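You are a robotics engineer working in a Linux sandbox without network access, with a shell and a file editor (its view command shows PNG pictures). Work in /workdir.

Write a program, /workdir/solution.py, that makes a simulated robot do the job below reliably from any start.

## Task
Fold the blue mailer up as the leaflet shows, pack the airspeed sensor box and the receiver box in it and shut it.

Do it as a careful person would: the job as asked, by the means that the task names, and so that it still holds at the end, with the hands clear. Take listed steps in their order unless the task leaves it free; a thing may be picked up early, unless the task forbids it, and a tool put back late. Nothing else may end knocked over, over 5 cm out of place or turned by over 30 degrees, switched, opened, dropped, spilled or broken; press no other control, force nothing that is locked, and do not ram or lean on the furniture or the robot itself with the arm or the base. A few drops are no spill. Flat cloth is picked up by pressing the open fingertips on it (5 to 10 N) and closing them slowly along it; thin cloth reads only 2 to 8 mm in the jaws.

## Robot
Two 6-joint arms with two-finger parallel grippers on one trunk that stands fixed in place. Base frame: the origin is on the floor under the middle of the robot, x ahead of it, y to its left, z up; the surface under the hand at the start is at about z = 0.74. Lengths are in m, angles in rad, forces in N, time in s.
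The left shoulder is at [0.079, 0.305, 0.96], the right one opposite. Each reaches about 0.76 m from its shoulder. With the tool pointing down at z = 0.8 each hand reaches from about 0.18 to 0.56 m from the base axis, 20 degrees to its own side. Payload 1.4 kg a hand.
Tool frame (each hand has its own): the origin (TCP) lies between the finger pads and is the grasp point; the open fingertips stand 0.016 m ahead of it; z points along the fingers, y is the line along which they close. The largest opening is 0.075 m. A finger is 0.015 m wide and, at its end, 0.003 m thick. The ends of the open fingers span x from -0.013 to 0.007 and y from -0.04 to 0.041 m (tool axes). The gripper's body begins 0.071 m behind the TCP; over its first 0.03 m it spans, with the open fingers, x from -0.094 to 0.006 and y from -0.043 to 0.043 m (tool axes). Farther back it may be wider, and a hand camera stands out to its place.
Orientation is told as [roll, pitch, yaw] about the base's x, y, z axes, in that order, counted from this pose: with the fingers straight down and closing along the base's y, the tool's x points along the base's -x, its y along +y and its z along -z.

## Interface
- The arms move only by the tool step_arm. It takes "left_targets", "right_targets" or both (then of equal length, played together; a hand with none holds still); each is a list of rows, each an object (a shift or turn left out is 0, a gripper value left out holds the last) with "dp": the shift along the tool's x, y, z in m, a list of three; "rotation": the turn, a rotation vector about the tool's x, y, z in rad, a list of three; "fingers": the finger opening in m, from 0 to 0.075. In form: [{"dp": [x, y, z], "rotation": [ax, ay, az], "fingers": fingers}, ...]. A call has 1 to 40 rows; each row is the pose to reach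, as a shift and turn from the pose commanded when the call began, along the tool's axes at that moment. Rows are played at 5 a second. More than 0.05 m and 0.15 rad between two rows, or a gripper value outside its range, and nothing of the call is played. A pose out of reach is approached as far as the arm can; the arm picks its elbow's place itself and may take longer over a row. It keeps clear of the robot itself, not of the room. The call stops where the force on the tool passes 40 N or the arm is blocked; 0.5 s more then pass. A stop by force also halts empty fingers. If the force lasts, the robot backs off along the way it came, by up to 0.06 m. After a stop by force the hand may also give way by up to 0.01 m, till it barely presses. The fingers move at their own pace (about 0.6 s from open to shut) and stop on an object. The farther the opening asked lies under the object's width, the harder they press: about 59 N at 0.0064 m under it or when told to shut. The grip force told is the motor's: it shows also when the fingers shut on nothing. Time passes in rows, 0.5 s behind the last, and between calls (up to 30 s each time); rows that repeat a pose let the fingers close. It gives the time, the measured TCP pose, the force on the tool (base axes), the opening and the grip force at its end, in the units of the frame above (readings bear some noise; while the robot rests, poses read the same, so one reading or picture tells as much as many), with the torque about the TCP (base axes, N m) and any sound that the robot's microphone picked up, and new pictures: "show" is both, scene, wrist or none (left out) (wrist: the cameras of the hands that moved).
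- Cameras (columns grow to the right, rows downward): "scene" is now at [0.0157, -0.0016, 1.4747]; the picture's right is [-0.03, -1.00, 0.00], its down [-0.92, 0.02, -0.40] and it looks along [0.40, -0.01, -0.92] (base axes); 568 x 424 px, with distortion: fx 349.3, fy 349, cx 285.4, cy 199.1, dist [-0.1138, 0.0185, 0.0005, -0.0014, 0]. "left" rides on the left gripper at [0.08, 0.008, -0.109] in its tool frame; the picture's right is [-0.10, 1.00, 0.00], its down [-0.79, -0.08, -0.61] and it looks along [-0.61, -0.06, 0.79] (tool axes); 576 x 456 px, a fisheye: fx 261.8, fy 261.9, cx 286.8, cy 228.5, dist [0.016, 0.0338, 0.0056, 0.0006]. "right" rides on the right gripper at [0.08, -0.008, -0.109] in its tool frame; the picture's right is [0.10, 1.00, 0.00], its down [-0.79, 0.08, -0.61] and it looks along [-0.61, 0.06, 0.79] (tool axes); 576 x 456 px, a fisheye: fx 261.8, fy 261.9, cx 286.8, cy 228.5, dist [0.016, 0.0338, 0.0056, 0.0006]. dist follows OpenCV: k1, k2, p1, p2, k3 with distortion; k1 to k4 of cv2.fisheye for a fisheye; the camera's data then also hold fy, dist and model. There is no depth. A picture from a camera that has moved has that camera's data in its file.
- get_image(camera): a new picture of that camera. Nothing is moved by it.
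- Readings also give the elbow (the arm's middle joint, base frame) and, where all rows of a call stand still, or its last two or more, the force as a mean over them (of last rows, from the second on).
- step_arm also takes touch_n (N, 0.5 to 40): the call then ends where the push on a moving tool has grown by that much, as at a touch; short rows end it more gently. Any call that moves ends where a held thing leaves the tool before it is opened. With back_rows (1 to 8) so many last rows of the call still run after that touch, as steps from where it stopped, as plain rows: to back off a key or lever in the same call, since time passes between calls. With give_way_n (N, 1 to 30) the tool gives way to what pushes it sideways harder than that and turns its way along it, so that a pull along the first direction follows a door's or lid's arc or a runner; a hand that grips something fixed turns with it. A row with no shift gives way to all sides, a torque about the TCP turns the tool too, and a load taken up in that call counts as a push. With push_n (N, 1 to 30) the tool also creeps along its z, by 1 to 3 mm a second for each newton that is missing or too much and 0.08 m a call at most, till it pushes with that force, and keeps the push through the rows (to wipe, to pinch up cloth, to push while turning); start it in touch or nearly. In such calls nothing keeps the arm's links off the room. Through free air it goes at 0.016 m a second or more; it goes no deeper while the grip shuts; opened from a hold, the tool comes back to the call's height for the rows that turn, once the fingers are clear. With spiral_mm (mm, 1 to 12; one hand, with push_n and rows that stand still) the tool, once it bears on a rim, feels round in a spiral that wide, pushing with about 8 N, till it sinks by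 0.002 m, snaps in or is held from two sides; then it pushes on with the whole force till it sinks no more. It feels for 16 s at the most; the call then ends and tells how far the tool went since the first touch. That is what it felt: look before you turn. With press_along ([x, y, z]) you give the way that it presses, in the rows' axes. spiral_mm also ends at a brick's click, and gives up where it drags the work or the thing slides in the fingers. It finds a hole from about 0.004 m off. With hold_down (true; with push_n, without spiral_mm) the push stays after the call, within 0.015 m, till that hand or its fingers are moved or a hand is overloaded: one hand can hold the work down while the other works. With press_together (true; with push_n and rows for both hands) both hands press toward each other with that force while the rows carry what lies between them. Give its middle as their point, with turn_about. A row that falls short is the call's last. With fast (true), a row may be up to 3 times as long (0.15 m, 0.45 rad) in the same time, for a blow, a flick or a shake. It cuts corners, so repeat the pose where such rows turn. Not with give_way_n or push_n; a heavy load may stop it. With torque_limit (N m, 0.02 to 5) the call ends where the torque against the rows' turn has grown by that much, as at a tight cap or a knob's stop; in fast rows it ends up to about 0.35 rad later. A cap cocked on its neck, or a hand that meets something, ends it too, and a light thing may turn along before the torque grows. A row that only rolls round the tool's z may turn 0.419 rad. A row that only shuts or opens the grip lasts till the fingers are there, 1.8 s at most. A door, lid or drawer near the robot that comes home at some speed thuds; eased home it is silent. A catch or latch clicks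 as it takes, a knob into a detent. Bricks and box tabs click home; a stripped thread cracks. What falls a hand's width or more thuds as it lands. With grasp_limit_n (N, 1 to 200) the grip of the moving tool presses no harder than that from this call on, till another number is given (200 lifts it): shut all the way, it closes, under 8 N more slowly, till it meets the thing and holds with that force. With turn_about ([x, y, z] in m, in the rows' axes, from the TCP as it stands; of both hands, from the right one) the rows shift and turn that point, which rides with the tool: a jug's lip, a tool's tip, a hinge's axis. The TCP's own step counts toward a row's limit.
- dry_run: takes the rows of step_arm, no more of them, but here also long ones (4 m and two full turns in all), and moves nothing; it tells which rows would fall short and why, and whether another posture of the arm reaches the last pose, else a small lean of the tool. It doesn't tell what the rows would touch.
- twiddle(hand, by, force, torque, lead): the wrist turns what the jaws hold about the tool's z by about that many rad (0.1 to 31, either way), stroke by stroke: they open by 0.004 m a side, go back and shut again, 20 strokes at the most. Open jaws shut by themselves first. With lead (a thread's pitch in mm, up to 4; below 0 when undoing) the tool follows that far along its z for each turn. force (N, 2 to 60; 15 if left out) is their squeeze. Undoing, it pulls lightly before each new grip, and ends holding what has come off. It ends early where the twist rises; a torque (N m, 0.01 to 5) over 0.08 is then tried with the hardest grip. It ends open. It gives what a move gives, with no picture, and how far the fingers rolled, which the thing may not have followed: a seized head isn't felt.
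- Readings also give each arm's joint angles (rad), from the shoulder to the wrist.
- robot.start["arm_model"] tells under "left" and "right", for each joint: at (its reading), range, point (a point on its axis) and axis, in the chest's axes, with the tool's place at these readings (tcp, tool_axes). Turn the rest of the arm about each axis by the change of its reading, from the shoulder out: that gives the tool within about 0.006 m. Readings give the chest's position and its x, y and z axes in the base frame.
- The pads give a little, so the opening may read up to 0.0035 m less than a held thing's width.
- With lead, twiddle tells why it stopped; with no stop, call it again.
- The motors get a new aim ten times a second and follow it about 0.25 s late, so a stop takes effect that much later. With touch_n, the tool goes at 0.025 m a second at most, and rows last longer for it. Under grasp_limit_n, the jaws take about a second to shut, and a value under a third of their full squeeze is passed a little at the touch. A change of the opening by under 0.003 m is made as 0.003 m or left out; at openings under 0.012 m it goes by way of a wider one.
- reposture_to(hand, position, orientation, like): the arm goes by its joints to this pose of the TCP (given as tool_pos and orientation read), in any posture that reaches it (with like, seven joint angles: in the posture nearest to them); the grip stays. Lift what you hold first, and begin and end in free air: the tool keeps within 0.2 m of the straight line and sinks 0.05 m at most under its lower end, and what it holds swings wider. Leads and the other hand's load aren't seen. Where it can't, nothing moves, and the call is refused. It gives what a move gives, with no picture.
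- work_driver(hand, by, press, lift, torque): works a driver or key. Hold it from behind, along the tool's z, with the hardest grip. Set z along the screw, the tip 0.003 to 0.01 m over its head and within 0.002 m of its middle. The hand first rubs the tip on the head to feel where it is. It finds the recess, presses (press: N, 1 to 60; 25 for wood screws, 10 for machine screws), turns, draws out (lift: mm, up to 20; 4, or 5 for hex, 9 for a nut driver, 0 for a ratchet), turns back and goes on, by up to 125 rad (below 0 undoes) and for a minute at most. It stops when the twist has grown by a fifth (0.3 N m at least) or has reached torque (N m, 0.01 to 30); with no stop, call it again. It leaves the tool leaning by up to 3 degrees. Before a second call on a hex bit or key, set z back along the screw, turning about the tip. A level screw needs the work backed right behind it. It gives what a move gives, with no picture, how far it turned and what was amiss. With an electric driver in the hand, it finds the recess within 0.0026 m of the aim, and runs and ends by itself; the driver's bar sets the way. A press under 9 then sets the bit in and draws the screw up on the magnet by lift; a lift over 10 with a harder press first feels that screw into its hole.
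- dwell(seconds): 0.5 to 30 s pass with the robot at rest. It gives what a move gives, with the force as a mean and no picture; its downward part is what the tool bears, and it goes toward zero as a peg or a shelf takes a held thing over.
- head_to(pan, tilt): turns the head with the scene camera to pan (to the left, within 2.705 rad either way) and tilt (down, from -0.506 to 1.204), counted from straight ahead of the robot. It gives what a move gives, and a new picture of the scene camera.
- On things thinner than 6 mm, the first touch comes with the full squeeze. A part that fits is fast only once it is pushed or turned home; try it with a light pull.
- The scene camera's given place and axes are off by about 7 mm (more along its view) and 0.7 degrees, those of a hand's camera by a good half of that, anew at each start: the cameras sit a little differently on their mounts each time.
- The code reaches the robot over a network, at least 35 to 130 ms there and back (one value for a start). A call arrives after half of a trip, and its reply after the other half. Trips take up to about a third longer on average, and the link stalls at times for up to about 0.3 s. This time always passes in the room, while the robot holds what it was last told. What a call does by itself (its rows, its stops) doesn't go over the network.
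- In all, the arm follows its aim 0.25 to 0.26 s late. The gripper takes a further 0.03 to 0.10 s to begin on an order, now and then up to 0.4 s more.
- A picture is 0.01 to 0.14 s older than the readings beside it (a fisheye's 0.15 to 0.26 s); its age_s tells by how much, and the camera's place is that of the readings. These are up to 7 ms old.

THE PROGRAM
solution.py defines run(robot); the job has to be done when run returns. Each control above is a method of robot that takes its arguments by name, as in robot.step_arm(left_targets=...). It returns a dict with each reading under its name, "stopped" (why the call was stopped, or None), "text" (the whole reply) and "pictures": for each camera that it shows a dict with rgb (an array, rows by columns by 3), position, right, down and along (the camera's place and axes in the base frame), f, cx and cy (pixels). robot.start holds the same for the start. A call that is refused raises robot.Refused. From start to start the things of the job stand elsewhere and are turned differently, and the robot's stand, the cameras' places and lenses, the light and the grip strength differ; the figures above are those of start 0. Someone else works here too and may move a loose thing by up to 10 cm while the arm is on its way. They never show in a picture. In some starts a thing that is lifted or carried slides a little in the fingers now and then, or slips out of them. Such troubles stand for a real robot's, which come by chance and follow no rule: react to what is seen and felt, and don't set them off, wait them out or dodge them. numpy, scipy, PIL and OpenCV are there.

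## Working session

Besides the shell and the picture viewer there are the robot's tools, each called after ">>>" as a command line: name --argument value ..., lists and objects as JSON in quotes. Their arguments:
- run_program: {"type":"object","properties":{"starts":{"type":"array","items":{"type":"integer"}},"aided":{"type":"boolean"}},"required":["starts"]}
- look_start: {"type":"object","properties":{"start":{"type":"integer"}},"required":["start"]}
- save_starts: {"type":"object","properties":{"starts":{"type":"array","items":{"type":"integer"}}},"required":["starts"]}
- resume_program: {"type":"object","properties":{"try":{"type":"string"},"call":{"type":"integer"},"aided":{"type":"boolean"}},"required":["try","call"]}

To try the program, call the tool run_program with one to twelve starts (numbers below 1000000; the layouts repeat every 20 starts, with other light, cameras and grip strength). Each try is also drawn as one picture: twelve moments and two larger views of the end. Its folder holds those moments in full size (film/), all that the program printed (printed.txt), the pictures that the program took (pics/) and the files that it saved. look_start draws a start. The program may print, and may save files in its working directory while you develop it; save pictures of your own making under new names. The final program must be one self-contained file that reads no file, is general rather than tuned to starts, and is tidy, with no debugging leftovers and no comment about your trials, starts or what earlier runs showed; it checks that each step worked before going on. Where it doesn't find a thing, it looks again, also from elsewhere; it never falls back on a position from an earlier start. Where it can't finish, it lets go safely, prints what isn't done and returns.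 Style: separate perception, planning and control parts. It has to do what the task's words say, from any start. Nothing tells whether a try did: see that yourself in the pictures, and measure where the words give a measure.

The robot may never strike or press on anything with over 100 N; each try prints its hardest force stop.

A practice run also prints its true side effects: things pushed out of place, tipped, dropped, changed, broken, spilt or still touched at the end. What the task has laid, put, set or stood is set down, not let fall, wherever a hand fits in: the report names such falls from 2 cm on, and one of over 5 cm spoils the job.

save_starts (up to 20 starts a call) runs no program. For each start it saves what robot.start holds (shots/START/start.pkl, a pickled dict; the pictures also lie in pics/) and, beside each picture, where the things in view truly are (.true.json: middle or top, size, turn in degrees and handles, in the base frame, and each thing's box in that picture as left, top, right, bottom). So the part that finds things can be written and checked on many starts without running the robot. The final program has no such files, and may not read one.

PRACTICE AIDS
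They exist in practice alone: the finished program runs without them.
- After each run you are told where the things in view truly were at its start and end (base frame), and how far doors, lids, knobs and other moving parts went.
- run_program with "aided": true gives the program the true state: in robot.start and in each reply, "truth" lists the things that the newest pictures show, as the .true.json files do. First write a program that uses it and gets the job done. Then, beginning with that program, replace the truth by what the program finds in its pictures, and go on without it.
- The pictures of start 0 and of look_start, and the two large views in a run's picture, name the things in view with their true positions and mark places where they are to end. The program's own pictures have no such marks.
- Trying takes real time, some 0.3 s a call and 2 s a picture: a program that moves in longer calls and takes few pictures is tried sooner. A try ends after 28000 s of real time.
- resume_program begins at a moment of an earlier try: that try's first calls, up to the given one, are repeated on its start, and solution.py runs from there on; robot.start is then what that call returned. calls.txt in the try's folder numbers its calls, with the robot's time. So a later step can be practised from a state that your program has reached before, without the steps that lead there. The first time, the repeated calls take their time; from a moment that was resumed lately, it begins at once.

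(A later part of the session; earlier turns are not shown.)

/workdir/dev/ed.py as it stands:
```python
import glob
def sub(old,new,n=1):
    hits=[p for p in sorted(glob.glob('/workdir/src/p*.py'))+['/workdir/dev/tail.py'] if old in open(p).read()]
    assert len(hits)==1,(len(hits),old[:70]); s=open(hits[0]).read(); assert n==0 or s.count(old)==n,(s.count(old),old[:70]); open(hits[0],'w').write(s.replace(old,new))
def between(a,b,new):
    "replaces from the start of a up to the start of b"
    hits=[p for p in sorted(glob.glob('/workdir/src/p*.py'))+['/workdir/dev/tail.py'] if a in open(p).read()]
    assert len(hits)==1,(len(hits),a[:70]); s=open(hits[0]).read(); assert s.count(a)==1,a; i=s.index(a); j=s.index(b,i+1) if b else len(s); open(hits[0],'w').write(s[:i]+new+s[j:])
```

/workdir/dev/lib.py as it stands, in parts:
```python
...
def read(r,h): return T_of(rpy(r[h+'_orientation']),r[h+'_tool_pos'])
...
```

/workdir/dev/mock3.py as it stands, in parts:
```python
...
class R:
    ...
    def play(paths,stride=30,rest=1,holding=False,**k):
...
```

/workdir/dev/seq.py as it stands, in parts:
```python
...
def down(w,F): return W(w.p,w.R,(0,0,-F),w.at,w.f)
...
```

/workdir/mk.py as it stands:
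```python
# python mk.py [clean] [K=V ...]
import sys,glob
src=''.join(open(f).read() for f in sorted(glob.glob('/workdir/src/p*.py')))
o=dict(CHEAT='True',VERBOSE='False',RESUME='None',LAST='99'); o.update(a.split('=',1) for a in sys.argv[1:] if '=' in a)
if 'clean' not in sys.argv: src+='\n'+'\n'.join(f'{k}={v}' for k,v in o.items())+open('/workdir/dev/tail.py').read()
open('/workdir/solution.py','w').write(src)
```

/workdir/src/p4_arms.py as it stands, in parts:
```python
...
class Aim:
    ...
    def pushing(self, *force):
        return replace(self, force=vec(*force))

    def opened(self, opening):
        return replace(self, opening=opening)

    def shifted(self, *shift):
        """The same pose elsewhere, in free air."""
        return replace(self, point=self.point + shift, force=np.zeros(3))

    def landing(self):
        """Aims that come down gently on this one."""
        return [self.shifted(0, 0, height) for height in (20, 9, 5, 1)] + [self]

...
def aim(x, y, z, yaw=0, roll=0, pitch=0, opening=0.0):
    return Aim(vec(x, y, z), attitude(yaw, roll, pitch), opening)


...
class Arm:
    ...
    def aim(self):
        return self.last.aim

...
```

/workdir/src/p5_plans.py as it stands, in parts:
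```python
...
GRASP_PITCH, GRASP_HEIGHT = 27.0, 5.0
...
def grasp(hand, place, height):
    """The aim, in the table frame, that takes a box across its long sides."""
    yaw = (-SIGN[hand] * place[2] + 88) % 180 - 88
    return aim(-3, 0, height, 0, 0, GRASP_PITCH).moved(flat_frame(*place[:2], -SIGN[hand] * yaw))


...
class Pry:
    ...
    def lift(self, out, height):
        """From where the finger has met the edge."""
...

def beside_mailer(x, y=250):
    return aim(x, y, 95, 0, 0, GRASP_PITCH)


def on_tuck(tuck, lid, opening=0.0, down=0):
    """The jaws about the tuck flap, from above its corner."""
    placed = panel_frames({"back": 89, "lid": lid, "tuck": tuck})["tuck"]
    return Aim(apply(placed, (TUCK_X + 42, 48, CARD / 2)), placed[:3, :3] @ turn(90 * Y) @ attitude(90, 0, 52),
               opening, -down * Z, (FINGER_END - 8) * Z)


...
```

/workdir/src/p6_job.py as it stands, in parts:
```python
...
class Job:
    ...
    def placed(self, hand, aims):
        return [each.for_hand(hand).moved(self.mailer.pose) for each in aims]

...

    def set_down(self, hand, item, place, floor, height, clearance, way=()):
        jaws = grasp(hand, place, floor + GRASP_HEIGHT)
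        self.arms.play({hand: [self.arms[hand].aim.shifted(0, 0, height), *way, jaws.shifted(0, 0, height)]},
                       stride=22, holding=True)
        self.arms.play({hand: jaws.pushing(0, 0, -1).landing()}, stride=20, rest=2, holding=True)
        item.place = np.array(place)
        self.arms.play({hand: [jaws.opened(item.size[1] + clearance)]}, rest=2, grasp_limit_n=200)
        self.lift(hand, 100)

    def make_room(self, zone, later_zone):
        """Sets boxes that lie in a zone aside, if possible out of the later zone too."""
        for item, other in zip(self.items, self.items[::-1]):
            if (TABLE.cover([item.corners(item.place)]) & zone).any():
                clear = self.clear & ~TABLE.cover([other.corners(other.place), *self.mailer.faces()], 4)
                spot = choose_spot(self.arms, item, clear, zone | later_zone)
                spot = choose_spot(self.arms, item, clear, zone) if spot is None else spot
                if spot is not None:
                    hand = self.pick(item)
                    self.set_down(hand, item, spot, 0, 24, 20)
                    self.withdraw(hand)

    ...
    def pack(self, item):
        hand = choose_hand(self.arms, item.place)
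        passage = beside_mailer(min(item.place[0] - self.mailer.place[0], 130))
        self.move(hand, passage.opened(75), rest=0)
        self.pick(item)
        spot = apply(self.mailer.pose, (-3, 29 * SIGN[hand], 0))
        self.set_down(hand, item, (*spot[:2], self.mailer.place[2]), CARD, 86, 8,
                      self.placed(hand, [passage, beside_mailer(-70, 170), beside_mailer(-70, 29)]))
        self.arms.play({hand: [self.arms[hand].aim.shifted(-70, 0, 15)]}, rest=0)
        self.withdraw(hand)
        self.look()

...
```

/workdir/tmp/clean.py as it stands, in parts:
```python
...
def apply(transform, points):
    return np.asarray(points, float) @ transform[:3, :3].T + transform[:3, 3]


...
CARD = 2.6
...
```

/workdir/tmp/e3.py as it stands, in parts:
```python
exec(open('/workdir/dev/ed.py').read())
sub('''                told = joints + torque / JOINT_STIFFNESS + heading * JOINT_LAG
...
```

```bash
cd /workdir; cat > tmp/e4.py <<'EOF'
exec(open('/workdir/dev/ed.py').read())
between('''    def set_down(self''','''    def make_room''','''    def set_down(self, hand, item, way, jaws, clearance):
        """Carries the box along a way, which begins straight upward, and lets it go at the aim `jaws`."""
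        here = self.arms[hand].aim
        self.arms.play({hand: [here.shifted(0, 0, way[0].point[2] - here.point[2]), *way]}, stride=22, holding=True)
        self.arms.play({hand: jaws.pushing(0, 0, -1).landing()}, stride=20, rest=2, holding=True)
        self.arms.play({hand: [jaws.opened(item.size[1] + clearance)]}, rest=2, grasp_limit_n=200)
        self.lift(hand, 100)

''')
sub('''                    self.set_down(hand, item, spot, 0, 24, 20)
''','''                    jaws = grasp(hand, spot, GRASP_HEIGHT)
                    self.set_down(hand, item, [jaws.shifted(0, 0, 24)], jaws, 20)
                    item.place = spot
''')
between('''        spot = apply(self.mailer.pose, (-3''','''        self.arms.play({hand: [self.arms[hand].aim.shifted(-70''','''        *way, jaws = self.placed(hand, [passage, *packing()])
        self.set_down(hand, item, way, jaws, 7)
''')
between('''def beside_mailer''','''def on_tuck''','''def beside_mailer(x):
    return aim(x, 250, 95, 0, 0, GRASP_PITCH)


def packing():
    """Aims that bring a box in over the front wall and between the wings, and the one that sets it down."""
    jaws = aim(-7, 27, CARD + GRASP_HEIGHT + 2, 0, -7, GRASP_PITCH)
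    return [jaws.shifted(-65, 150, 88), jaws.shifted(-65, 0, 88), jaws.shifted(0, 0, 88), jaws]


''')
EOF
python tmp/e4.py; python dev/mock3.py -100,70; python mk.py
```

```text
-100.0 13 fold_wing ['left'] {'gap': (12, 'fin+', 'body')} 
-100.0 14 fold_wing ['right'] {'gap': (12, 'body', 'tip+')} 
-100.0 17 fold_tuck [] {'lean': (7, 'r')} 
time 718
70.0 5 fold_back_wall [] {'lean': (7, 'l')} 
70.0 13 fold_wing ['left'] {'gap': (12, 'fin+', 'body')} 
70.0 14 fold_wing ['right'] {'gap': (12, 'body', 'tip+')} 
70.0 17 fold_tuck [] {'lean': (7, 'l')} 
time 718
```

>>> run_program --starts '[0,3,5,10]' --aided true

```text
start 0: the program ran to its end; ended at 815 s after 327 calls; force stops 0; side effects: none; picture: runs/084_start0/film.png
truly, at the start (base frame, m): blue mailer middle [0.315, -0.169, 0.741], turned -75.0 degrees; airspeed sensor box middle [0.493, 0.107, 0.749], turned -1.0 degrees; blue mailer inside top [0.319, -0.168, 0.743], turned -75.0 degrees; receiver box middle [0.515, -0.366, 0.749], turned -86.0 degrees; spruce stringer middle [0.367, 0.372, 0.758], turned 0.0 degrees; carbon tube middle [0.367, 0.412, 0.759], turned 0.0 degrees; leading edge strip middle [0.367, 0.325, 0.765], turned 0.0 degrees; strip holder middle [0.367, 0.33, 0.75], turned -90.0 degrees; trailing edge strip middle [0.367, 0.262, 0.76], turned 0.0 degrees; battery pack middle [0.357, -0.515, 0.75], turned -86.0 degrees; clamp bar middle [0.337, -0.665, 0.746], turned -90.0 degrees; blue mailer right front ear middle [0.262, -0.303, 0.741], turned to -0.0 degrees (shut 90.0, open 0.0); blue mailer right inner wall middle [0.367, -0.356, 0.741], turned to 0.0 degrees (shut 90.0, open 0.0); blue mailer right wall top middle [0.358, -0.323, 0.741],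 turned to 0.0 degrees (shut 90.0, open 0.0); autopilot middle [0.462, -0.515, 0.748], turned -180.0 degrees; blue mailer right outer wall middle [0.348, -0.29, 0.741], turned to -0.0 degrees (shut 90.0, open 0.0)
truly, at the end (base frame, m): blue mailer middle [0.439, -0.089, 0.741], turned -91.0 degrees; blue mailer left inner wall middle [0.441, 0.024, 0.805], turned to 61.8 degrees (shut 90.0, open 0.0); blue mailer left wall top middle [0.441, 0.051, 0.787], turned to 48.1 degrees (shut 90.0, open 0.0); blue mailer right wall top middle [0.437, -0.18, 0.805], turned to 80.5 degrees (shut 90.0, open 0.0); blue mailer left front ear middle [0.408, 0.001, 0.772], turned to 91.0 degrees (shut 90.0, open 0.0); blue mailer right outer wall middle [0.437, -0.183, 0.773], turned to 89.6 degrees (shut 90.0, open 0.0); blue mailer left outer wall middle [0.441, 0.028, 0.763], turned to 41.7 degrees (shut 90.0, open 0.0); blue mailer right inner wall middle [0.437, -0.176, 0.775], turned to 98.7 degrees (shut 90.0, open 0.0); blue mailer front wall middle [0.381, -0.088, 0.773], turned to 88.1 degrees (shut 90.0, open 0.0); blue mailer lid middle [0.439, -0.089, 0.802], turned to 91.2 degrees (shut 90.0, open 0.0); trailing edge strip middle [0.367, 0.262, 0.76], turned 0.0 degrees; blue mailer back wall middle [0.495, -0.09, 0.773], turned to 91.2 degrees (shut 90.0, open 0.0); leading edge strip middle [0.367, 0.325, 0.765], turned 0.0 degrees; strip holder middle [0.367, 0.33, 0.75], turned -90.0 degrees; battery pack middle [0.357, -0.515, 0.75], turned -86.0 degrees; spruce stringer middle [0.367, 0.372, 0.758], turned 0.0 degrees
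truly, parts that move: blue mailer right front ear turns from 90 (shut) to 0 (open) degrees: -0 at the start, -21 to 162 on the way, 89.5 at the end; blue mailer right inner wall turns from 90 (shut) to 0 (open) degrees: 0 at the start, 0 to 111.4 on the way, 98.7 at the end; blue mailer right wall top turns from 90 (shut) to 0 (open) degrees: 0 at the start, -0.1 to 94 on the way, 80.5 at the end; blue mailer right outer wall turns from 90 (shut) to 0 (open) degrees: -0 at the start, -5.4 to 90.8 on the way, 89.6 at the end; blue mailer back wall turns from 90 (shut) to 0 (open) degrees: -0 at the start, -0 to 91.2 on the way, 91.2 at the end; blue mailer front wall turns from 90 (shut) to 0 (open) degrees: 0 at the start, 0 to 143.9 on the way, 88.1 at the end; blue mailer right back ear turns from 90 (shut) to 0 (open) degrees: 0 at the start, -14.6 to 159.4 on the way, 89.5 at the end; blue mailer left outer wall turns from 90 (shut) to 0 (open) degrees: -0 at the start, -0 to 90.7 on the way, 41.7 at the end
0 survey @0 t0
   [ 316.  -168.3   15.1] [268. -88.   5.] [array([496., 106.,   0.]), array([ 515.5, -367. ,   94.5])]
1 arrange @33 t42
2 pry_wing @53 t79
  look 63 [267.6 -87.5   4.5] lW=10 
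3 raise_back_wall @64 t99
4 tilt_floor @77 t124
  look 80 [420.8 -86.6  -4.7] lW=16 F=2 L=11 B=58 
  look 90 [413.  -89.3  -5. ] L=8 B=51 
5 fold_back_wall @90 t147
  look 92 [415.5 -85.6  -4.8]   PLACE-ERR[-3.4 -3.5 -0. ]
  look 109 [411.7 -84.9  -4.8] lW=2 B=84 
6 fold_front_wall @109 t208
  look 132 [413.9 -85.7  -4.5] B=83 F=86  ERR lFE=9 rFE=9
7 fold_ears right @132 t272
  look 153 [412.8 -85.   -4.6] rFE=97 rBE=96 B=74 F=78  ERR rFE=-7
8 fold_ears left @153 t364
  look 174 [414.8 -86.3  -3.8] B=84 F=86 lFE=98 lBE=93  PLACE-ERR[-4.6  1.4  0.2]
9 pry_side left @174 t459
  look 180 [414.2 -91.5  -3.4] lI=11 lP=3  PLACE-ERR[-4.5  2.1 -0.7]
10 roll_side left @180 t470
  look 218 [413.4 -93.8  -3.8] lP=50 lI=64 lFE=91 lO=52 lBE=93 B=85 F=85  ERR lI=36 lO=29
11 pry_side right @218 t549
  look 224 [410.1 -92.8  -3.4]   ERR lO=6
  look 228 [414.2 -91.3  -3.6] rI=8 rP=6  PLACE-ERR[-4.5  2.1  0.5]
12 roll_side right @228 t568
  !! 250 ['heard: click, click']
  look 257 [414.6 -91.7  -3.7] rP=81 rFE=90 rO=90 rI=99 rBE=90 B=88 F=87  ERR rP=-15
13 fold_wing left @257 t629
  look 271 [412.4 -92.8  -3.7] lW=98 
14 fold_wing right @271 t672
  look 285 [412.5 -91.1  -3.6] rW=94  ERR lW=5
15 pack white @285 t715
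16 pack yellow @298 t741
17 fold_tuck @312 t774
  look 321 [423.4 -90.1  -2.7] T=41 L=1  ERR L=6
18 shut @321 t800
  look 327 [439.3 -89.8  -1.4] rW=94

start 3: the program ran to its end; ended at 810 s after 336 calls; force stops 0; side effects: spares flap is still touched; picture: runs/084_start3/film.png
truly, at the start (base frame, m): blue mailer middle [0.306, 0.028, 0.741], turned -102.0 degrees; airspeed sensor box middle [0.511, 0.203, 0.749], turned -154.0 degrees; blue mailer inside top [0.31, 0.027, 0.743], turned -102.0 degrees; receiver box middle [0.5, -0.211, 0.749], turned -60.0 degrees; carbon tube middle [0.367, 0.562, 0.759], turned 0.0 degrees; spruce stringer middle [0.367, 0.522, 0.758], turned 0.0 degrees; leading edge strip middle [0.367, 0.475, 0.765], turned 0.0 degrees; strip holder middle [0.367, 0.48, 0.75], turned -90.0 degrees; trailing edge strip middle [0.367, 0.412, 0.76], turned 0.0 degrees; clamp bar middle [0.337, -0.515, 0.746], turned -90.0 degrees; battery pack middle [0.357, -0.365, 0.75], turned -86.0 degrees; autopilot middle [0.462, -0.365, 0.748], turned -180.0 degrees; peg strip middle [0.337, -0.665, 0.749], turned -90.0 degrees; satellite antenna middle [0.552, -0.365, 0.773], turned -90.0 degrees; blue mailer left inner wall middle [0.346, 0.218, 0.741], turned to 0.0 degrees (shut 90.0, open 0.0); blue mailer right inner wall middle [0.265, -0.162, 0.741], turned to 0.0 degrees (shut 90.0, open 0.0)
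truly, at the end (base frame, m): blue mailer middle [0.35, 0.111, 0.741], turned -64.0 degrees; airspeed sensor box middle [0.323, 0.139, 0.752], turned -153.0 degrees; blue mailer inside top [0.354, 0.113, 0.743], turned -64.0 degrees; receiver box middle [0.356, 0.081, 0.752], turned 25.0 degrees; blue mailer left lid wing middle [0.348, 0.2, 0.861], turned to 92.4 degrees (shut 90.0, open 0.0); blue mailer tuck flap middle [0.383, 0.127, 0.917], turned to 87.7 degrees (shut 90.0, open 0.0); blue mailer lid middle [0.405, 0.138, 0.859], turned to -2.1 degrees (shut 90.0, open 0.0); blue mailer left wall top middle [0.311, 0.192, 0.805], turned to 80.0 degrees (shut 90.0, open 0.0); blue mailer left inner wall middle [0.312, 0.189, 0.775], turned to 99.2 degrees (shut 90.0, open 0.0); blue mailer left outer wall middle [0.309, 0.195, 0.773], turned to 89.6 degrees (shut 90.0, open 0.0); blue mailer back wall middle [0.402, 0.136, 0.773], turned to 88.9 degrees (shut 90.0, open 0.0); blue mailer right lid wing middle [0.42, 0.055, 0.861], turned to 92.9 degrees (shut 90.0, open 0.0); blue mailer front wall middle [0.299, 0.086, 0.773], turned to 88.2 degrees (shut 90.0, open 0.0); blue mailer right wall top middle [0.413, -0.015, 0.786], turned to 51.1 degrees (shut 90.0, open 0.0); blue mailer right inner wall middle [0.4, 0.01, 0.803], turned to 62.6 degrees (shut 90.0, open 0.0); blue mailer right front ear middle [0.361, 0.016, 0.772], turned to 90.5 degrees (shut 90.0, open 0.0)
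truly, parts that move: blue mailer left inner wall turns from 90 (shut) to 0 (open) degrees: 0 at the start, 0 to 111.5 on the way, 99.2 at the end; blue mailer right inner wall turns from 90 (shut) to 0 (open) degrees: 0 at the start, 0 to 111 on the way, 62.6 at the end; blue mailer left wall top turns from 90 (shut) to 0 (open) degrees: 0 at the start, 0 to 91.3 on the way, 80 at the end; blue mailer left outer wall turns from 90 (shut) to 0 (open) degrees: -0 at the start, -0 to 90.8 on the way, 89.6 at the end; blue mailer right wall top turns from 90 (shut) to 0 (open) degrees: 0 at the start, -0.2 to 98.5 on the way, 51.1 at the end; blue mailer right back ear turns from 90 (shut) to 0 (open) degrees: 0 at the start, -13.5 to 157.1 on the way, 89.1 at the end; blue mailer right outer wall turns from 90 (shut) to 0 (open) degrees: -0 at the start, -8.7 to 90.5 on the way, 41 at the end; blue mailer left front ear turns from 90 (shut) to 0 (open) degrees: -0 at the start, -14.3 to 159 on the way, 89.5 at the end
0 survey @0 t0
   [305.9  27.8 -12. ] [268.  18.   5.] [array([512.5, 203.5,  27.5]), array([ 501.5, -211. ,  121.5])]
1 arrange @33 t39
2 pry_wing @62 t98
  look 72 [267.9  16.8   6. ] lW=11 
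3 raise_back_wall @73 t117
4 tilt_floor @86 t141
  look 89 [429.   19.2  -0.2] lW=11 F=2 L=11 B=58 
  look 99 [426.6  17.4   0.9] L=8 B=54 
5 fold_back_wall @99 t164
  look 118 [419.7  19.5   2.6] lW=1 B=84 
6 fold_front_wall @118 t223
  look 141 [420.8  19.9   2.8] B=82 F=85 
7 fold_ears right @141 t286
  look 162 [419.5  19.8   2.8] rFE=99 rBE=94 B=75 F=78  ERR rFE=-9 F=-8
8 fold_ears left @162 t376
  look 183 [420.4  19.9   2.9] B=84 F=85 lBE=94 lFE=95 
9 pry_side left @183 t469
  look 189 [420.3  19.4   2.5] lI=15 lP=1 
10 roll_side left @189 t480
  !! 211 ['heard: click, click']
  look 218 [423.5  18.3   2.5] lP=80 lO=90 lI=99 lBE=90 F=88 B=88  ERR lP=-11
11 pry_side right @218 t540
  look 228 [423.6  19.1   3. ] rI=13 rP=1  PLACE-ERR[-5.3  0.3  0.3]
12 roll_side right @228 t558
  look 266 [424.5  18.6   2.7] rP=53 rI=63 rFE=89 rO=50 rBE=89 F=88 B=88  ERR rP=32 rI=35 rO=12
13 fold_wing left @266 t634
  look 280 [422.4  17.8   2.6] lW=93 L=-2 
14 fold_wing right @280 t676
  look 294 [421.5  21.1   2.5] rW=95 L=-2  ERR rO=8
15 pack white @294 t718
16 pack yellow @307 t744
17 fold_tuck @320 t769
  look 329 [428.9  17.8   1.7] T=45 L=1 
18 shut @329 t794
  !! 331 ['stopped in row 14 (left hand): the held thing left the tool; the commanded pose is now the measured one']
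  look 336 [350.3 111.1  26.4] lW=92 T=88 L=-2  PLACE-ERR[ 51.8 -13.6 -42. ] ERR L=92

start 5: the program ran to its end; ended at 505 s after 204 calls; force stops 1, the hardest at 40 N; side effects: spares is still touched; spares left side is still touched; spares left inner is still touched; picture: runs/084_start5/film.png
truly, at the start (base frame, m): blue mailer middle [0.263, 0.073, 0.741], turned -114.0 degrees; airspeed sensor box middle [0.463, 0.262, 0.749], turned -119.0 degrees; blue mailer inside top [0.267, 0.071, 0.743], turned -114.0 degrees; receiver box middle [0.35, -0.213, 0.749], turned 40.0 degrees; blue mailer left inner wall middle [0.343, 0.25, 0.741], turned to 0.0 degrees (shut 90.0, open 0.0); blue mailer left wall top middle [0.329, 0.219, 0.741], turned to 0.0 degrees (shut 90.0, open 0.0); blue mailer left outer wall middle [0.315, 0.187, 0.741], turned to -0.0 degrees (shut 90.0, open 0.0); blue mailer left front ear middle [0.232, 0.213, 0.741], turned to -0.0 degrees (shut 90.0, open 0.0); trailing edge strip middle [0.317, 0.412, 0.76], turned 0.0 degrees; blue mailer left back ear middle [0.39, 0.142, 0.741], turned to 0.0 degrees (shut 90.0, open 0.0); blue mailer right back ear middle [0.295, -0.067, 0.741], turned to 0.0 degrees (shut 90.0, open 0.0); blue mailer right outer wall middle [0.212, -0.041, 0.741], turned to -0.0 degrees (shut 90.0, open 0.0); blue mailer right wall top middle [0.198, -0.073, 0.741], turned to 0.0 degrees (shut 90.0, open 0.0); blue mailer right inner wall middle [0.184, -0.104, 0.741], turned to 0.0 degrees (shut 90.0, open 0.0); leading edge strip middle [0.317, 0.475, 0.765], turned 0.0 degrees; blue mailer right lid wing middle [0.38, -0.095, 0.741], turned to 0.0 degrees (shut 90.0, open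 0.0)
truly, at the end (base frame, m): blue mailer middle [0.416, 0.012, 0.742], turned -87.0 degrees; airspeed sensor box middle [0.509, 0.283, 0.749], turned 178.0 degrees; blue mailer inside top [0.42, 0.012, 0.744], turned -87.0 degrees; receiver box middle [0.54, -0.222, 0.749], turned 0.0 degrees; blue mailer left front ear middle [0.377, 0.1, 0.774], turned to 89.6 degrees (shut 90.0, open 0.0); blue mailer left wall top middle [0.411, 0.102, 0.806], turned to 69.0 degrees (shut 90.0, open 0.0); blue mailer left inner wall middle [0.411, 0.099, 0.776], turned to 111.0 degrees (shut 90.0, open 0.0); blue mailer left outer wall middle [0.411, 0.105, 0.773], turned to 90.0 degrees (shut 90.0, open 0.0); blue mailer right front ear middle [0.386, -0.075, 0.775], turned to 101.1 degrees (shut 90.0, open 0.0); blue mailer right back ear middle [0.456, -0.075, 0.776], turned to 92.9 degrees (shut 90.0, open 0.0); blue mailer left back ear middle [0.446, 0.104, 0.774], turned to 89.6 degrees (shut 90.0, open 0.0); blue mailer back wall middle [0.476, 0.015, 0.774], turned to 83.8 degrees (shut 90.0, open 0.0); blue mailer front wall middle [0.357, 0.008, 0.774], turned to 84.7 degrees (shut 90.0, open 0.0); blue mailer right outer wall middle [0.423, -0.113, 0.743], turned to 0.1 degrees (shut 90.0, open 0.0); blue mailer left lid wing middle [0.481, 0.121, 0.859], turned to 1.3 degrees (shut 90.0, open 0.0); blue mailer right wall top middle [0.425, -0.148, 0.744], turned to -0.1 degrees (shut 90.0, open 0.0)
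truly, parts that move: blue mailer left inner wall turns from 90 (shut) to 0 (open) degrees: 0 at the start, 0 to 111.1 on the way, 111 at the end; blue mailer left wall top turns from 90 (shut) to 0 (open) degrees: 0 at the start, 0 to 88.4 on the way, 69 at the end; blue mailer left outer wall turns from 90 (shut) to 0 (open) degrees: -0 at the start, -0 to 91.1 on the way, 90 at the end; blue mailer left front ear turns from 90 (shut) to 0 (open) degrees: -0 at the start, -14.8 to 162.5 on the way, 89.6 at the end; blue mailer left back ear turns from 90 (shut) to 0 (open) degrees: 0 at the start, -13.2 to 157 on the way, 89.6 at the end; blue mailer right back ear turns from 90 (shut) to 0 (open) degrees: 0 at the start, -13.2 to 155.2 on the way, 92.9 at the end; blue mailer right outer wall turns from 90 (shut) to 0 (open) degrees: -0 at the start, -6.4 to 1.5 on the way, 0.1 at the end; blue mailer right wall top turns from 90 (shut) to 0 (open) degrees: 0 at the start, -0.2 to 1.7 on the way, -0.1 at the end
0 survey @0 t0
   [264.8  74.1 -24.3] [268.  18.   5.] [array([465.5, 263. ,  59.2]), array([ 350.5, -212. ,   40. ])]
1 arrange @33 t37
2 pry_wing @67 t106
  look 77 [266.7  18.6   5.1] lW=10 
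3 raise_back_wall @78 t124
4 tilt_floor @91 t149
  look 94 [425.8  16.7  -0.2] lW=11 F=2 L=11 B=58 
  look 104 [420.6  10.7   0.4] L=8 B=53 
5 fold_back_wall @104 t171
  look 123 [413.1  14.    2.4] lW=1 B=84 
6 fold_front_wall @123 t231
  look 146 [414.4  13.1   2.7] B=82 F=85 
7 fold_ears right @146 t294
  look 167 [413.4  13.7   2.7] rFE=101 rBE=93 B=75 F=76  ERR rFE=-9 F=-7
8 fold_ears left @167 t385
  look 188 [413.5  14.1   2.9] F=85 B=84 lFE=98 lBE=94 
9 pry_side left @188 t478
  look 194 [413.3  14.1   2.5] lI=15 lP=0 
10 roll_side left @194 t489
  !! 204 ['stops so far: 1, the hardest at 40 N', 'stopped in row 3 (right hand): the force on the tool passed its limit at 40 N (the readings are from after the']
FAILED 204 Trouble('stopped in row 3 (right hand): the force on the tool passed its limit at 40 N (the readings are from after the stop); the commanded pose is now the measured one')

start 10: the program ran to its end; ended at 833 s after 335 calls; force stops 0; side effects: spares lid is still touched; spares flap is still touched; picture: runs/084_start10/film.png
truly, at the start (base frame, m): blue mailer middle [0.247, -0.039, 0.741], turned -82.0 degrees; airspeed sensor box middle [0.432, 0.213, 0.749], turned 91.0 degrees; blue mailer inside top [0.251, -0.039, 0.743], turned -82.0 degrees; receiver box middle [0.446, -0.272, 0.749], turned 84.0 degrees; blue mailer left outer wall middle [0.229, 0.084, 0.741], turned to -0.0 degrees (shut 90.0, open 0.0); blue mailer left back ear middle [0.316, 0.087, 0.741], turned to 0.0 degrees (shut 90.0, open 0.0); blue mailer left wall top middle [0.224, 0.119, 0.741], turned to 0.0 degrees (shut 90.0, open 0.0); blue mailer left inner wall middle [0.219, 0.153, 0.741], turned to 0.0 degrees (shut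 90.0, open 0.0); blue mailer back wall middle [0.334, -0.027, 0.741], turned to -0.0 degrees (shut 90.0, open 0.0); battery pack middle [0.307, -0.465, 0.75], turned -86.0 degrees; blue mailer left front ear middle [0.145, 0.062, 0.741], turned to -0.0 degrees (shut 90.0, open 0.0); blue mailer left lid wing middle [0.405, 0.09, 0.741], turned to 0.0 degrees (shut 90.0, open 0.0); blue mailer front wall middle [0.16, -0.052, 0.741], turned to 0.0 degrees (shut 90.0, open 0.0); blue mailer lid middle [0.42, -0.014, 0.741], turned to -0.0 degrees (shut 90.0, open 0.0); clamp bar middle [0.287, -0.615, 0.746], turned -90.0 degrees; autopilot middle [0.412, -0.465, 0.748], turned -180.0 degrees
truly, at the end (base frame, m): blue mailer middle [0.35, -0.141, 0.741], turned -113.0 degrees; airspeed sensor box middle [0.353, -0.109, 0.752], turned 158.0 degrees; blue mailer inside top [0.353, -0.142, 0.743], turned -113.0 degrees; receiver box middle [0.332, -0.168, 0.752], turned -22.0 degrees; blue mailer right lid wing middle [0.349, -0.228, 0.859], turned to 93.6 degrees (shut 90.0, open 0.0); blue mailer tuck flap middle [0.375, -0.151, 0.917], turned to 82.4 degrees (shut 90.0, open 0.0); blue mailer lid middle [0.402, -0.163, 0.859], turned to 3.6 degrees (shut 90.0, open 0.0); blue mailer right wall top middle [0.315, -0.224, 0.805], turned to 79.3 degrees (shut 90.0, open 0.0); blue mailer right inner wall middle [0.316, -0.221, 0.775], turned to 99.9 degrees (shut 90.0, open 0.0); blue mailer right outer wall middle [0.313, -0.227, 0.773], turned to 89.6 degrees (shut 90.0, open 0.0); blue mailer back wall middle [0.403, -0.163, 0.773], turned to 88.2 degrees (shut 90.0, open 0.0); blue mailer front wall middle [0.297, -0.119, 0.773], turned to 88.2 degrees (shut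 90.0, open 0.0); blue mailer left lid wing middle [0.434, -0.064, 0.859], turned to 21.9 degrees (shut 90.0, open 0.0); blue mailer left inner wall middle [0.391, -0.042, 0.805], turned to 65.7 degrees (shut 90.0, open 0.0); blue mailer left back ear middle [0.414, -0.072, 0.772], turned to 94.5 degrees (shut 90.0, open 0.0); blue mailer left wall top middle [0.403, -0.015, 0.79], turned to 47.5 degrees (shut 90.0, open 0.0)
truly, parts that move: blue mailer left outer wall turns from 90 (shut) to 0 (open) degrees: -0 at the start, -0 to 90.9 on the way, 46.5 at the end; blue mailer left back ear turns from 90 (shut) to 0 (open) degrees: 0 at the start, -13.1 to 158.5 on the way, 94.5 at the end; blue mailer left wall top turns from 90 (shut) to 0 (open) degrees: 0 at the start, 0 to 88.8 on the way, 47.5 at the end; blue mailer left inner wall turns from 90 (shut) to 0 (open) degrees: 0 at the start, 0 to 111.4 on the way, 65.7 at the end; blue mailer back wall turns from 90 (shut) to 0 (open) degrees: -0 at the start, -0 to 90.9 on the way, 88.2 at the end; blue mailer left front ear turns from 90 (shut) to 0 (open) degrees: -0 at the start, -16.8 to 161.8 on the way, 96.2 at the end; blue mailer left lid wing turns from 90 (shut) to 0 (open) degrees: 0 at the start, -7.3 to 51.6 on the way, 21.9 at the end; blue mailer front wall turns from 90 (shut) to 0 (open) degrees: 0 at the start, 0 to 142.4 on the way, 88.2 at the end
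0 survey @0 t0
   [247.2 -39.1   8.2] [268. -24.   5.] [array([434. , 214.5,  90.8]), array([ 446.5, -273. ,   84. ])]
1 arrange @33 t41
2 pry_wing @62 t103
  look 72 [259.7 -26.3   5.5] lW=12 
3 raise_back_wall @73 t123
4 tilt_floor @86 t148
  look 89 [423.5 -26.3  -1.5] lW=12 F=2 L=11 B=57 
  look 99 [415.6 -30.2  -1.3] L=8 B=52 
5 fold_back_wall @99 t172
  look 118 [407.3 -26.8   0.8] lW=0 B=82 
6 fold_front_wall @118 t232
  look 141 [408.9 -27.    0.9] B=82 F=85  ERR lFE=6 rFE=6
7 fold_ears right @141 t296
  look 143 [411.7 -28.    1.1]   PLACE-ERR[-4.6 -0.  -0.1]
  look 162 [408.  -27.3   0.9] rFE=96 rBE=97 B=75 F=78  ERR rFE=-6 F=-7
8 fold_ears left @162 t389
  look 183 [407.9 -27.2   0.9] B=84 F=85 lBE=95 lFE=97 
9 pry_side left @183 t484
  look 189 [408.  -26.7   0.6] lI=15 lP=1  ERR lP=5
10 roll_side left @189 t495
  look 227 [410.7 -29.3   0.8] lP=46 lI=66 lFE=89 lO=52 lBE=87 B=84 F=84  ERR lP=22 lI=33 lO=46
11 pry_side right @227 t574
  look 233 [408.1 -28.8   1.2]   ERR lBE=-12 lFE=-6 lI=-16 lP=7
  look 237 [410.2 -25.1   1.2] rI=15 rP=2  ERR lI=16
12 roll_side right @237 t593
  !! 259 ['heard: click, click']
  look 266 [412.5 -24.1   0.9] rP=80 rFE=90 rO=90 rI=100 rBE=90 B=89 F=87  ERR rP=-11
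13 fold_wing left @266 t654
  look 280 [405.8 -34.9   4.5] lW=28  ERR lP=-10 lW=88
14 fold_wing right @280 t696
  look 294 [405.3 -34.6   4.7] rW=94 
15 pack white @294 t739
  look 307 [407.4 -35.2   4.8]   PLACE-ERR[-2.9  3.7 -0.2]
16 pack yellow @307 t765
17 fold_tuck @320 t791
  look 329 [409.3 -30.9   4.3] T=44 L=1  ERR lW=5
18 shut @329 t817
  look 335 [ 350.1 -141.2  -23.2] rW=94 T=82 L=4  PLACE-ERR[36.6  5.9 27.3] ERR L=76
```

```bash
cd /workdir; python dev/tr.py 084_start0 181 204; python dev/tr.py 084_start0 229 252;  python dev/tr.py 084_start3 190 213; python dev/tr.py 084_start3 229 252
```

```text
-- roll_side left
181 t474 l[428 146 8] m[-1 0 1] w0 |   
182 t476 l[426 98 53] m[-1 -1 -3] f[-0 -0 1] w0 |   lI=21 lP=11 lO=16
183 t478 l[399 -9 109] m[0 -1 -0] f[-0 -1 -0] w70 |   lP=12 lI=22 lO=84
184 t479 l[398 -31 93] m[0 1 1] f[-0 -1 -1] w61 |   lP=21 lI=32 lO=91
185 t481 l[397 -38 75] m[0 -1 3] f[-0 -1 -1] w56 |   lP=45 lI=34
186 t482 l[397 -36 58] m[1 -3 6] f[-0 -1 -1] w46 |   lP=66
187 t484 l[398 -28 44] m[1 -3 9] f[-0 -1 -1] F[1 -2 -3] w35 |   lP=88 lI=32
188 t485 l[398 -21 36] m[1 -3 11] f[-0 -1 -1] F[1 -2 -4] w25 |   lP=89 lFE=95 lI=52
189 t486 l[399 -5 30] m[2 -2 11] f[0 0 -1] F[1 -0 -4] w22 |   lP=90 lFE=94 lI=64
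190 t488 l[399 -3 30] m[2 -3 11] F[1 -0 -3] w15 |   lP=84 lI=81
191 t490 l[400 -1 30] m[2 -4 11] F[1 -0 -3] w16 |   lFE=92 lBE=92
192 t493 l[400 -1 26] m[1 -3 11] f[0 0 -12] F[1 -0 -15] w17 |   lP=88 lFE=89 lI=77 lO=89 lBE=89
193 t495 l[400 -1 20] m[2 -5 17] F[1 -0 -5] w17 |   
194 t497 l[400 -1 32] m[2 -4 6] w16 |   lP=86 lI=80
195 t500 l[400 -1 30] m[2 -5 8] F[0 0 -2] w15 |   lP=80 lI=86 lO=90
196 t501 l[400 -1 30] m[2 -4 8] F[0 0 -2] w15 |   
197 t505 l[400 -1 26] m[-1 -2 9] f[0 0 -20] F[1 -0 -23] w15 |   
198 t507 l[400 -1 20] m[2 -4 18] F[1 -0 -5] w15 |   
199 t509 l[400 -1 32] m[2 -4 6] w13 |   lP=74 lI=96
200 t511 l[400 -1 30] m[2 -3 8] F[0 0 -2] w12 |   lP=72 lFE=91 lI=100 lBE=90
201 t513 l[400 -1 30] m[2 -3 8] F[0 -0 -2] w12 |   
202 t517 l[400 -1 26] m[-2 2 -1] f[0 0 -27] w13 |   lI=101
203 t520 l[400 -1 20] m[2 -3 12] F[1 -0 -3] w12 |   lI=102 lP=71
204 t522 l[400 -1 32] m[3 -4 1] w15 |   lFE=89 lI=96 lO=89 lP=75 lBE=89
-- roll_side right
229 t571 r[399 -329 8] m[1 -1 -0] w0 |   
230 t574 r[402 -281 53] m[-1 1 -2] f[0 0 1] w0 |   rI=14 rP=13 lI=64 rO=18 lP=50
231 t576 r[389 -172 109] m[1 1 -0] f[0 1 -0] w70 |   rO=86
232 t577 r[391 -149 93] m[0 -2 -1] f[0 1 -1] w60 |   rP=32 rI=23 rFE=98 rO=91
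233 t579 r[391 -143 75] m[0 1 2] f[0 1 -1] w54 |   rP=58
234 t580 r[391 -145 58] m[1 3 5] f[0 1 -1] F[0 1 -3] w46 |   rP=78 rI=22
235 t581 r[390 -152 44] m[3 3 6] f[0 1 -1] F[0 1 -3] w37 |   rP=90 rFE=96 rI=34
236 t583 r[390 -160 36] m[3 3 7] f[0 1 -1] F[1 1 -4] w26 |   rP=92 rFE=94 rI=54 rBE=94
237 t584 r[389 -175 30] m[3 2 5] f[0 0 -1] F[0 -0 -3] w21 |   rFE=92 rP=94 rI=66 rBE=92
238 t587 r[389 -178 30] m[3 4 6] F[0 -0 -2] w16 |   rP=81 rI=86
239 t588 r[389 -180 30] m[4 5 5] F[0 -1 -2] w16 |   rP=82 rI=84 rO=90 rBE=91
240 t592 r[389 -180 26] m[3 5 5] f[0 0 -12] F[0 -1 -14] w17 |   rFE=89 rI=83 rP=84 rBE=89
241 t593 r[389 -180 20] m[4 4 13] F[1 -0 -6] w17 |   
242 t595 r[389 -180 32] m[4 4 3] w16 |   rI=86 rP=81
243 t598 r[389 -180 30] m[4 4 4] w14 |   rFE=92 rI=97 rP=74 rBE=92
244 t599 r[389 -180 30] m[4 4 4] F[0 -0 -2] w14 |   rI=98
245 t603 r[389 -180 26] m[2 4 3] f[0 0 -20] w14 |   rFE=91
246 t605 r[389 -180 20] m[4 3 12] F[1 0 -5] w14 |   
247 t607 r[389 -180 32] m[4 3 -4] F[-1 -1 3] w15 |   rFE=89 rI=97 rBE=89
248 t609 r[389 -180 30] m[4 1 -1] w8 |   rI=111 rP=69
249 t611 r[389 -180 30] m[3 1 -2] w9 |   
250 t615 r[389 -180 26] m[-2 1 -6] f[0 0 -27] F[-0 -1 -24] w9 |   rI=100 rP=81 B=86 F=88
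251 t618 r[389 -180 24] m[-5 -2 -6] F[0 0 2] w30 |   rI=99 B=88
252 t620 r[389 -180 95] m[0 -0 -1] w30 |   
-- roll_side left
190 t483 l[410 257 8] m[-1 1 -0] w0 |   
191 t485 l[412 210 53] m[-1 -1 -2] f[0 -0 1] w0 |   lI=25 lP=8 lO=16
192 t488 l[397 100 109] m[1 0 -0] f[0 -1 -0] w70 |   lP=10 lI=28 lO=81
193 t488 l[398 78 93] m[0 1 -0] f[0 -1 -1] w60 |   lP=16 lI=37 lO=91
194 t490 l[398 71 75] m[0 -2 4] f[0 -1 -1] w54 |   lP=38 lI=40 lFE=96
195 t492 l[398 73 58] m[1 -4 5] f[0 -1 -1] w46 |   lP=57 lI=42 lBE=95
196 t493 l[398 81 44] m[2 -5 5] f[0 -1 -1] w35 |   lP=85 lI=41
197 t494 l[397 88 36] m[2 -4 7] f[0 -1 -1] F[1 -1 -3] w24 |   lP=89 lFE=94 lI=59 lBE=94
198 t496 l[397 103 30] m[4 -3 4] f[0 0 -1] w21 |   lFE=89 lP=91 lI=70 lO=89 lBE=89
199 t498 l[397 106 30] m[4 -5 4] w15 |   lFE=91 lI=91 lP=77 lO=90 lBE=91
200 t500 l[396 108 30] m[4 -6 4] w15 |   lI=90 lP=79 lO=89 lBE=90
201 t503 l[396 108 26] m[3 -5 3] f[0 0 -12] w16 |   lFE=89
202 t504 l[396 108 20] m[4 -5 9] F[0 0 -3] w16 |   
203 t506 l[396 108 32] m[4 -5 -1] w16 |   lI=93 lP=77
204 t509 l[396 108 30] m[4 -3 1] w8 |   lI=111 lP=69
205 t510 l[396 108 30] m[4 -3 1] w8 |   
206 t514 l[396 108 26] m[2 -2 2] f[0 0 -20] w8 |   
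207 t516 l[396 108 20] m[4 -3 10] F[0 -0 -3] w8 |   
208 t518 l[396 108 32] m[4 -4 -1] w15 |   lI=102 lP=70
209 t521 l[396 108 30] m[4 -2 1] w8 |   lI=112 lP=69
210 t522 l[396 108 30] m[4 -2 1] w9 |   
211 t526 l[396 108 26] m[-3 -1 -20] f[0 0 -27] F[-2 1 -19] w9 |   lI=98 lP=82 B=87 F=87
212 t530 l[396 108 24] m[-1 1 -4] F[-0 0 2] w30 |   lP=80 B=88
213 t531 l[396 108 95] m[-1 1 1] w30 |   
-- roll_side right
229 t561 r[436 -219 8] m[-1 -1 -2] w0 |   
230 t563 r[433 -171 53] m[-2 0 -3] f[-0 0 1] w0 |   rI=23 rP=9 rO=15
231 t565 r[408 -63 109] m[1 -0 1] f[-0 1 -0] w70 |   rP=10 rI=25 rO=83
232 t566 r[407 -41 93] m[1 -2 -1] f[-0 1 -1] w61 |   rP=21 rI=36 rO=90
233 t568 r[406 -35 75] m[1 1 2] f[-0 1 -1] w55 |   rP=46 rI=38
234 t569 r[406 -36 58] m[2 4 6] f[-0 1 -1] w46 |   rP=63
235 t571 r[407 -44 44] m[2 4 6] f[-0 1 -1] w36 |   rP=89 rI=36
236 t572 r[407 -52 36] m[3 4 7] f[-0 1 -1] F[0 1 -3] w27 |   rP=98 rFE=93 rI=46 rBE=92
237 t573 r[408 -67 30] m[3 2 7] f[0 0 -1] F[0 0 -3] w21 |   rI=60
238 t576 r[408 -70 30] m[3 4 7] F[0 -0 -2] w17 |   rP=88 rI=76
239 t577 r[408 -72 30] m[4 5 7] F[0 -0 -2] w18 |   rP=89 rFE=92 rO=90 rBE=92
240 t580 r[408 -72 26] m[3 4 8] f[0 0 -12] F[0 -0 -15] w18 |   rP=90 rFE=90 rI=73 rBE=90
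241 t582 r[408 -72 20] m[4 5 15] F[1 0 -5] w18 |   
242 t584 r[408 -72 32] m[4 6 4] w17 |   rP=88 rI=77
243 t586 r[408 -72 30] m[3 6 6] F[0 -1 -2] w16 |   rP=82 rI=85
244 t588 r[408 -72 30] m[4 5 6] F[0 -0 -2] w16 |   
245 t591 r[408 -72 26] m[2 4 6] f[0 0 -20] F[0 -0 -22] w16 |   rP=83
246 t593 r[408 -72 20] m[4 5 14] F[1 0 -5] w16 |   
247 t595 r[408 -72 32] m[4 5 3] w16 |   
248 t597 r[408 -72 30] m[4 5 5] w13 |   rI=98 rP=73
249 t599 r[408 -72 30] m[3 4 5] w13 |   
250 t603 r[408 -72 26] m[-1 2 -3] f[0 0 -27] w14 |   rI=99
251 t606 r[408 -72 20] m[4 3 8] F[0 0 -2] w13 |   rI=101 rP=72
252 t608 r[408 -72 32] m[4 4 -3] F[-1 -1 2] w15 |   rI=96 rP=75
```

```bash
cd /workdir; python dev/tr.py 084_start5 195 204; python dev/tr.py 084_start10 190 227;  python dev/tr.py 084_start10 238 261
```

```text
-- roll_side left
195 t492 l[403 252 8] m[-1 1 -1] w0 |   
196 t494 l[405 204 53] m[-0 0 -2] f[0 -0 1] w0 |   lI=25 lP=8 lO=16
197 t496 l[390 95 109] m[3 -2 1] f[0 -1 -0] w70 |   lP=10 lI=29 lO=81
198 t498 l[391 72 93] m[1 1 -3] f[0 -1 -1] w61 |   lP=18 lI=39 lO=91 lBE=96
199 t499 l[391 66 75] m[2 -2 3] f[0 -1 -1] w56 |   lP=39 lFE=100 lBE=98
200 t500 l[391 68 58] m[2 -5 8] f[0 -1 -1] F[0 -1 -3] w47 |   lP=56 lI=42
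201 t501 l[391 75 44] m[3 -5 8] f[0 -1 -1] F[0 -1 -3] w36 |   lP=80 lFE=99
202 t502 l[390 83 36] m[4 -5 9] f[0 -1 -1] F[1 -1 -4] w26 |   lP=88 lFE=95 lI=57 lBE=94
203 t504 l[390 98 30] m[4 -4 7] f[0 0 -1] F[0 0 -3] w21 |   lFE=93 lI=72 lBE=93
-- roll_side left
190 t498 l[405 211 8] m[-0 0 -2] w0 |   
191 t500 l[406 164 53] m[-2 0 -1] f[0 -0 1] w0 |   lI=25 lP=8 lO=15
192 t503 l[387 55 109] m[2 -1 3] f[0 -1 -0] w70 |   lP=10 lI=29 lO=80
193 t504 l[387 32 93] m[2 -1 3] f[0 -1 -1] w60 |   lP=16 lI=37 lO=91
194 t506 l[387 26 75] m[2 -4 5] f[0 -1 -1] w54 |   lP=38 lI=41
195 t507 l[387 28 58] m[2 -4 7] f[0 -1 -1] F[0 -1 -3] w46 |   lP=56 lI=44
196 t508 l[387 35 44] m[3 -5 7] f[0 -1 -1] F[0 -1 -3] w35 |   lP=82
197 t509 l[387 43 36] m[3 -5 8] f[0 -1 -1] F[1 -1 -3] w26 |   lFE=94 lP=88 lI=56
198 t510 l[387 58 30] m[4 -4 8] f[0 0 -1] F[0 0 -4] w22 |   lFE=93 lI=69 lBE=93
199 t513 l[387 61 30] m[4 -5 9] F[0 0 -3] w16 |   lP=82 lI=84
200 t515 l[387 63 30] m[4 -6 9] F[0 0 -3] w16 |   lFE=91 lP=83 lO=90 lBE=91
201 t518 l[387 63 26] m[3 -5 7] f[0 0 -12] F[0 0 -14] w17 |   lFE=89 lI=82 lP=84 lBE=89
202 t520 l[387 63 20] m[4 -5 14] F[1 -0 -5] w17 |   
203 t522 l[387 63 32] m[4 -6 4] w16 |   lI=85 lP=82
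204 t524 l[387 63 30] m[4 -6 6] w14 |   lI=97 lP=74
205 t526 l[387 63 30] m[4 -5 6] w14 |   
206 t529 l[387 63 26] m[2 -4 1] f[0 0 -20] w14 |   lI=98
207 t532 l[387 63 20] m[4 -5 9] F[0 0 -3] w14 |   
208 t534 l[387 63 32] m[4 -5 -2] F[-1 1 2] w15 |   lI=97
209 t536 l[387 63 30] m[4 -3 0] w9 |   lI=111 lP=69
210 t538 l[387 63 30] m[4 -3 0] w9 |   
211 t542 l[387 63 26] m[-0 -0 -2] f[0 0 -27] w9 |   
212 t545 l[387 63 20] m[4 -2 9] F[0 -0 -3] w9 |   lI=110 lP=70
213 t547 l[387 63 32] m[1 -0 -1] w15 |   lI=109
214 t549 l[387 63 30] m[1 -2 1] w8 |   lP=71
215 t551 l[387 63 24] m[-0 -1 1] w30 |   lP=69
216 t552 l[387 63 95] m[-0 -0 0] w30 |   
217 t554 l[387 61 90] m[0 -0 1] w0 |   
218 t556 l[387 61 66] m[-1 -0 4] f[0 0 -8] w0 |   
219 t558 l[387 61 100] m[-0 1 2] w0 |   
220 t560 l[387 61 90] m[-0 0 1] w0 |   
221 t563 l[387 61 66] m[-3 0 1] f[0 0 -20] w0 |   
222 t565 l[387 61 100] m[1 -0 1] w0 |   
223 t568 l[336 138 140] m[-0 0 -1] w75 |   
224 t572 r[417 -69 110] m[0 1 1] w0 |   lP=46 lI=66 lO=52
225 t574 r[340 -192 140] m[0 1 -1] w75 |   lBE=87 F=84
-- roll_side right
238 t596 r[415 -263 8] m[-2 -0 0] w0 |   
239 t599 r[414 -215 53] m[-1 1 -1] f[-0 0 1] w0 |   rI=25 rP=9 rO=15
240 t601 r[392 -107 109] m[-0 -1 3] f[-0 1 -0] w70 |   rP=11 rI=28 rO=80
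241 t602 r[391 -85 93] m[-1 -1 1] f[-0 1 -1] w61 |   rP=16 rI=38 rFE=99 rO=91
242 t604 r[391 -78 75] m[-0 1 3] f[-0 1 -1] w55 |   rP=39 rI=42
243 t605 r[391 -80 58] m[1 3 6] f[-0 1 -1] F[1 1 -3] w47 |   rP=56 rI=44
244 t606 r[391 -88 44] m[2 3 7] f[-0 1 -1] F[1 1 -3] w36 |   rP=81
245 t608 r[392 -95 36] m[2 3 7] f[-0 1 -1] F[1 1 -3] w27 |   rP=88 rFE=94 rI=56 rBE=94
246 t609 r[392 -111 30] m[3 2 6] f[0 0 -1] F[0 0 -3] w22 |   rFE=93 rP=90 rI=70 rBE=93
247 t612 r[392 -114 30] m[3 3 6] F[0 -0 -2] w15 |   rP=78 rI=89
248 t613 r[392 -116 30] m[3 4 6] F[0 -0 -2] w16 |   rFE=92 rP=79 rO=90 rBE=92
249 t616 r[392 -116 26] m[2 3 5] f[0 0 -12] F[0 -0 -14] w17 |   rFE=89 rI=87 rO=89 rP=81 rBE=89
250 t618 r[392 -116 20] m[3 4 12] F[1 0 -4] w17 |   
251 t620 r[392 -116 32] m[3 3 1] w16 |   
252 t622 r[392 -116 30] m[3 1 3] w9 | (413 -25 0.7)  rI=111 rO=90 rP=69
253 t624 r[392 -116 30] m[3 1 3] w9 |   
254 t628 r[392 -116 26] m[1 0 4] f[0 0 -20] w9 |   rI=108 rP=72
255 t630 r[392 -116 20] m[4 1 12] F[1 1 -5] w9 |   
256 t632 r[392 -116 32] m[-0 -1 -2] w15 |   rI=106
257 t634 r[392 -116 30] m[-0 0 0] w8 |   
258 t636 r[392 -116 30] m[-0 0 0] w9 |   
259 t640 r[392 -116 26] m[-5 -1 -11] f[0 0 -27] F[-0 -0 -23] w9 |   rI=99 rP=81 B=88 F=88
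260 t643 r[392 -116 24] m[-2 -1 -3] w30 |   rP=80
261 t645 r[392 -116 95] m[0 -0 1] w30 |   
```

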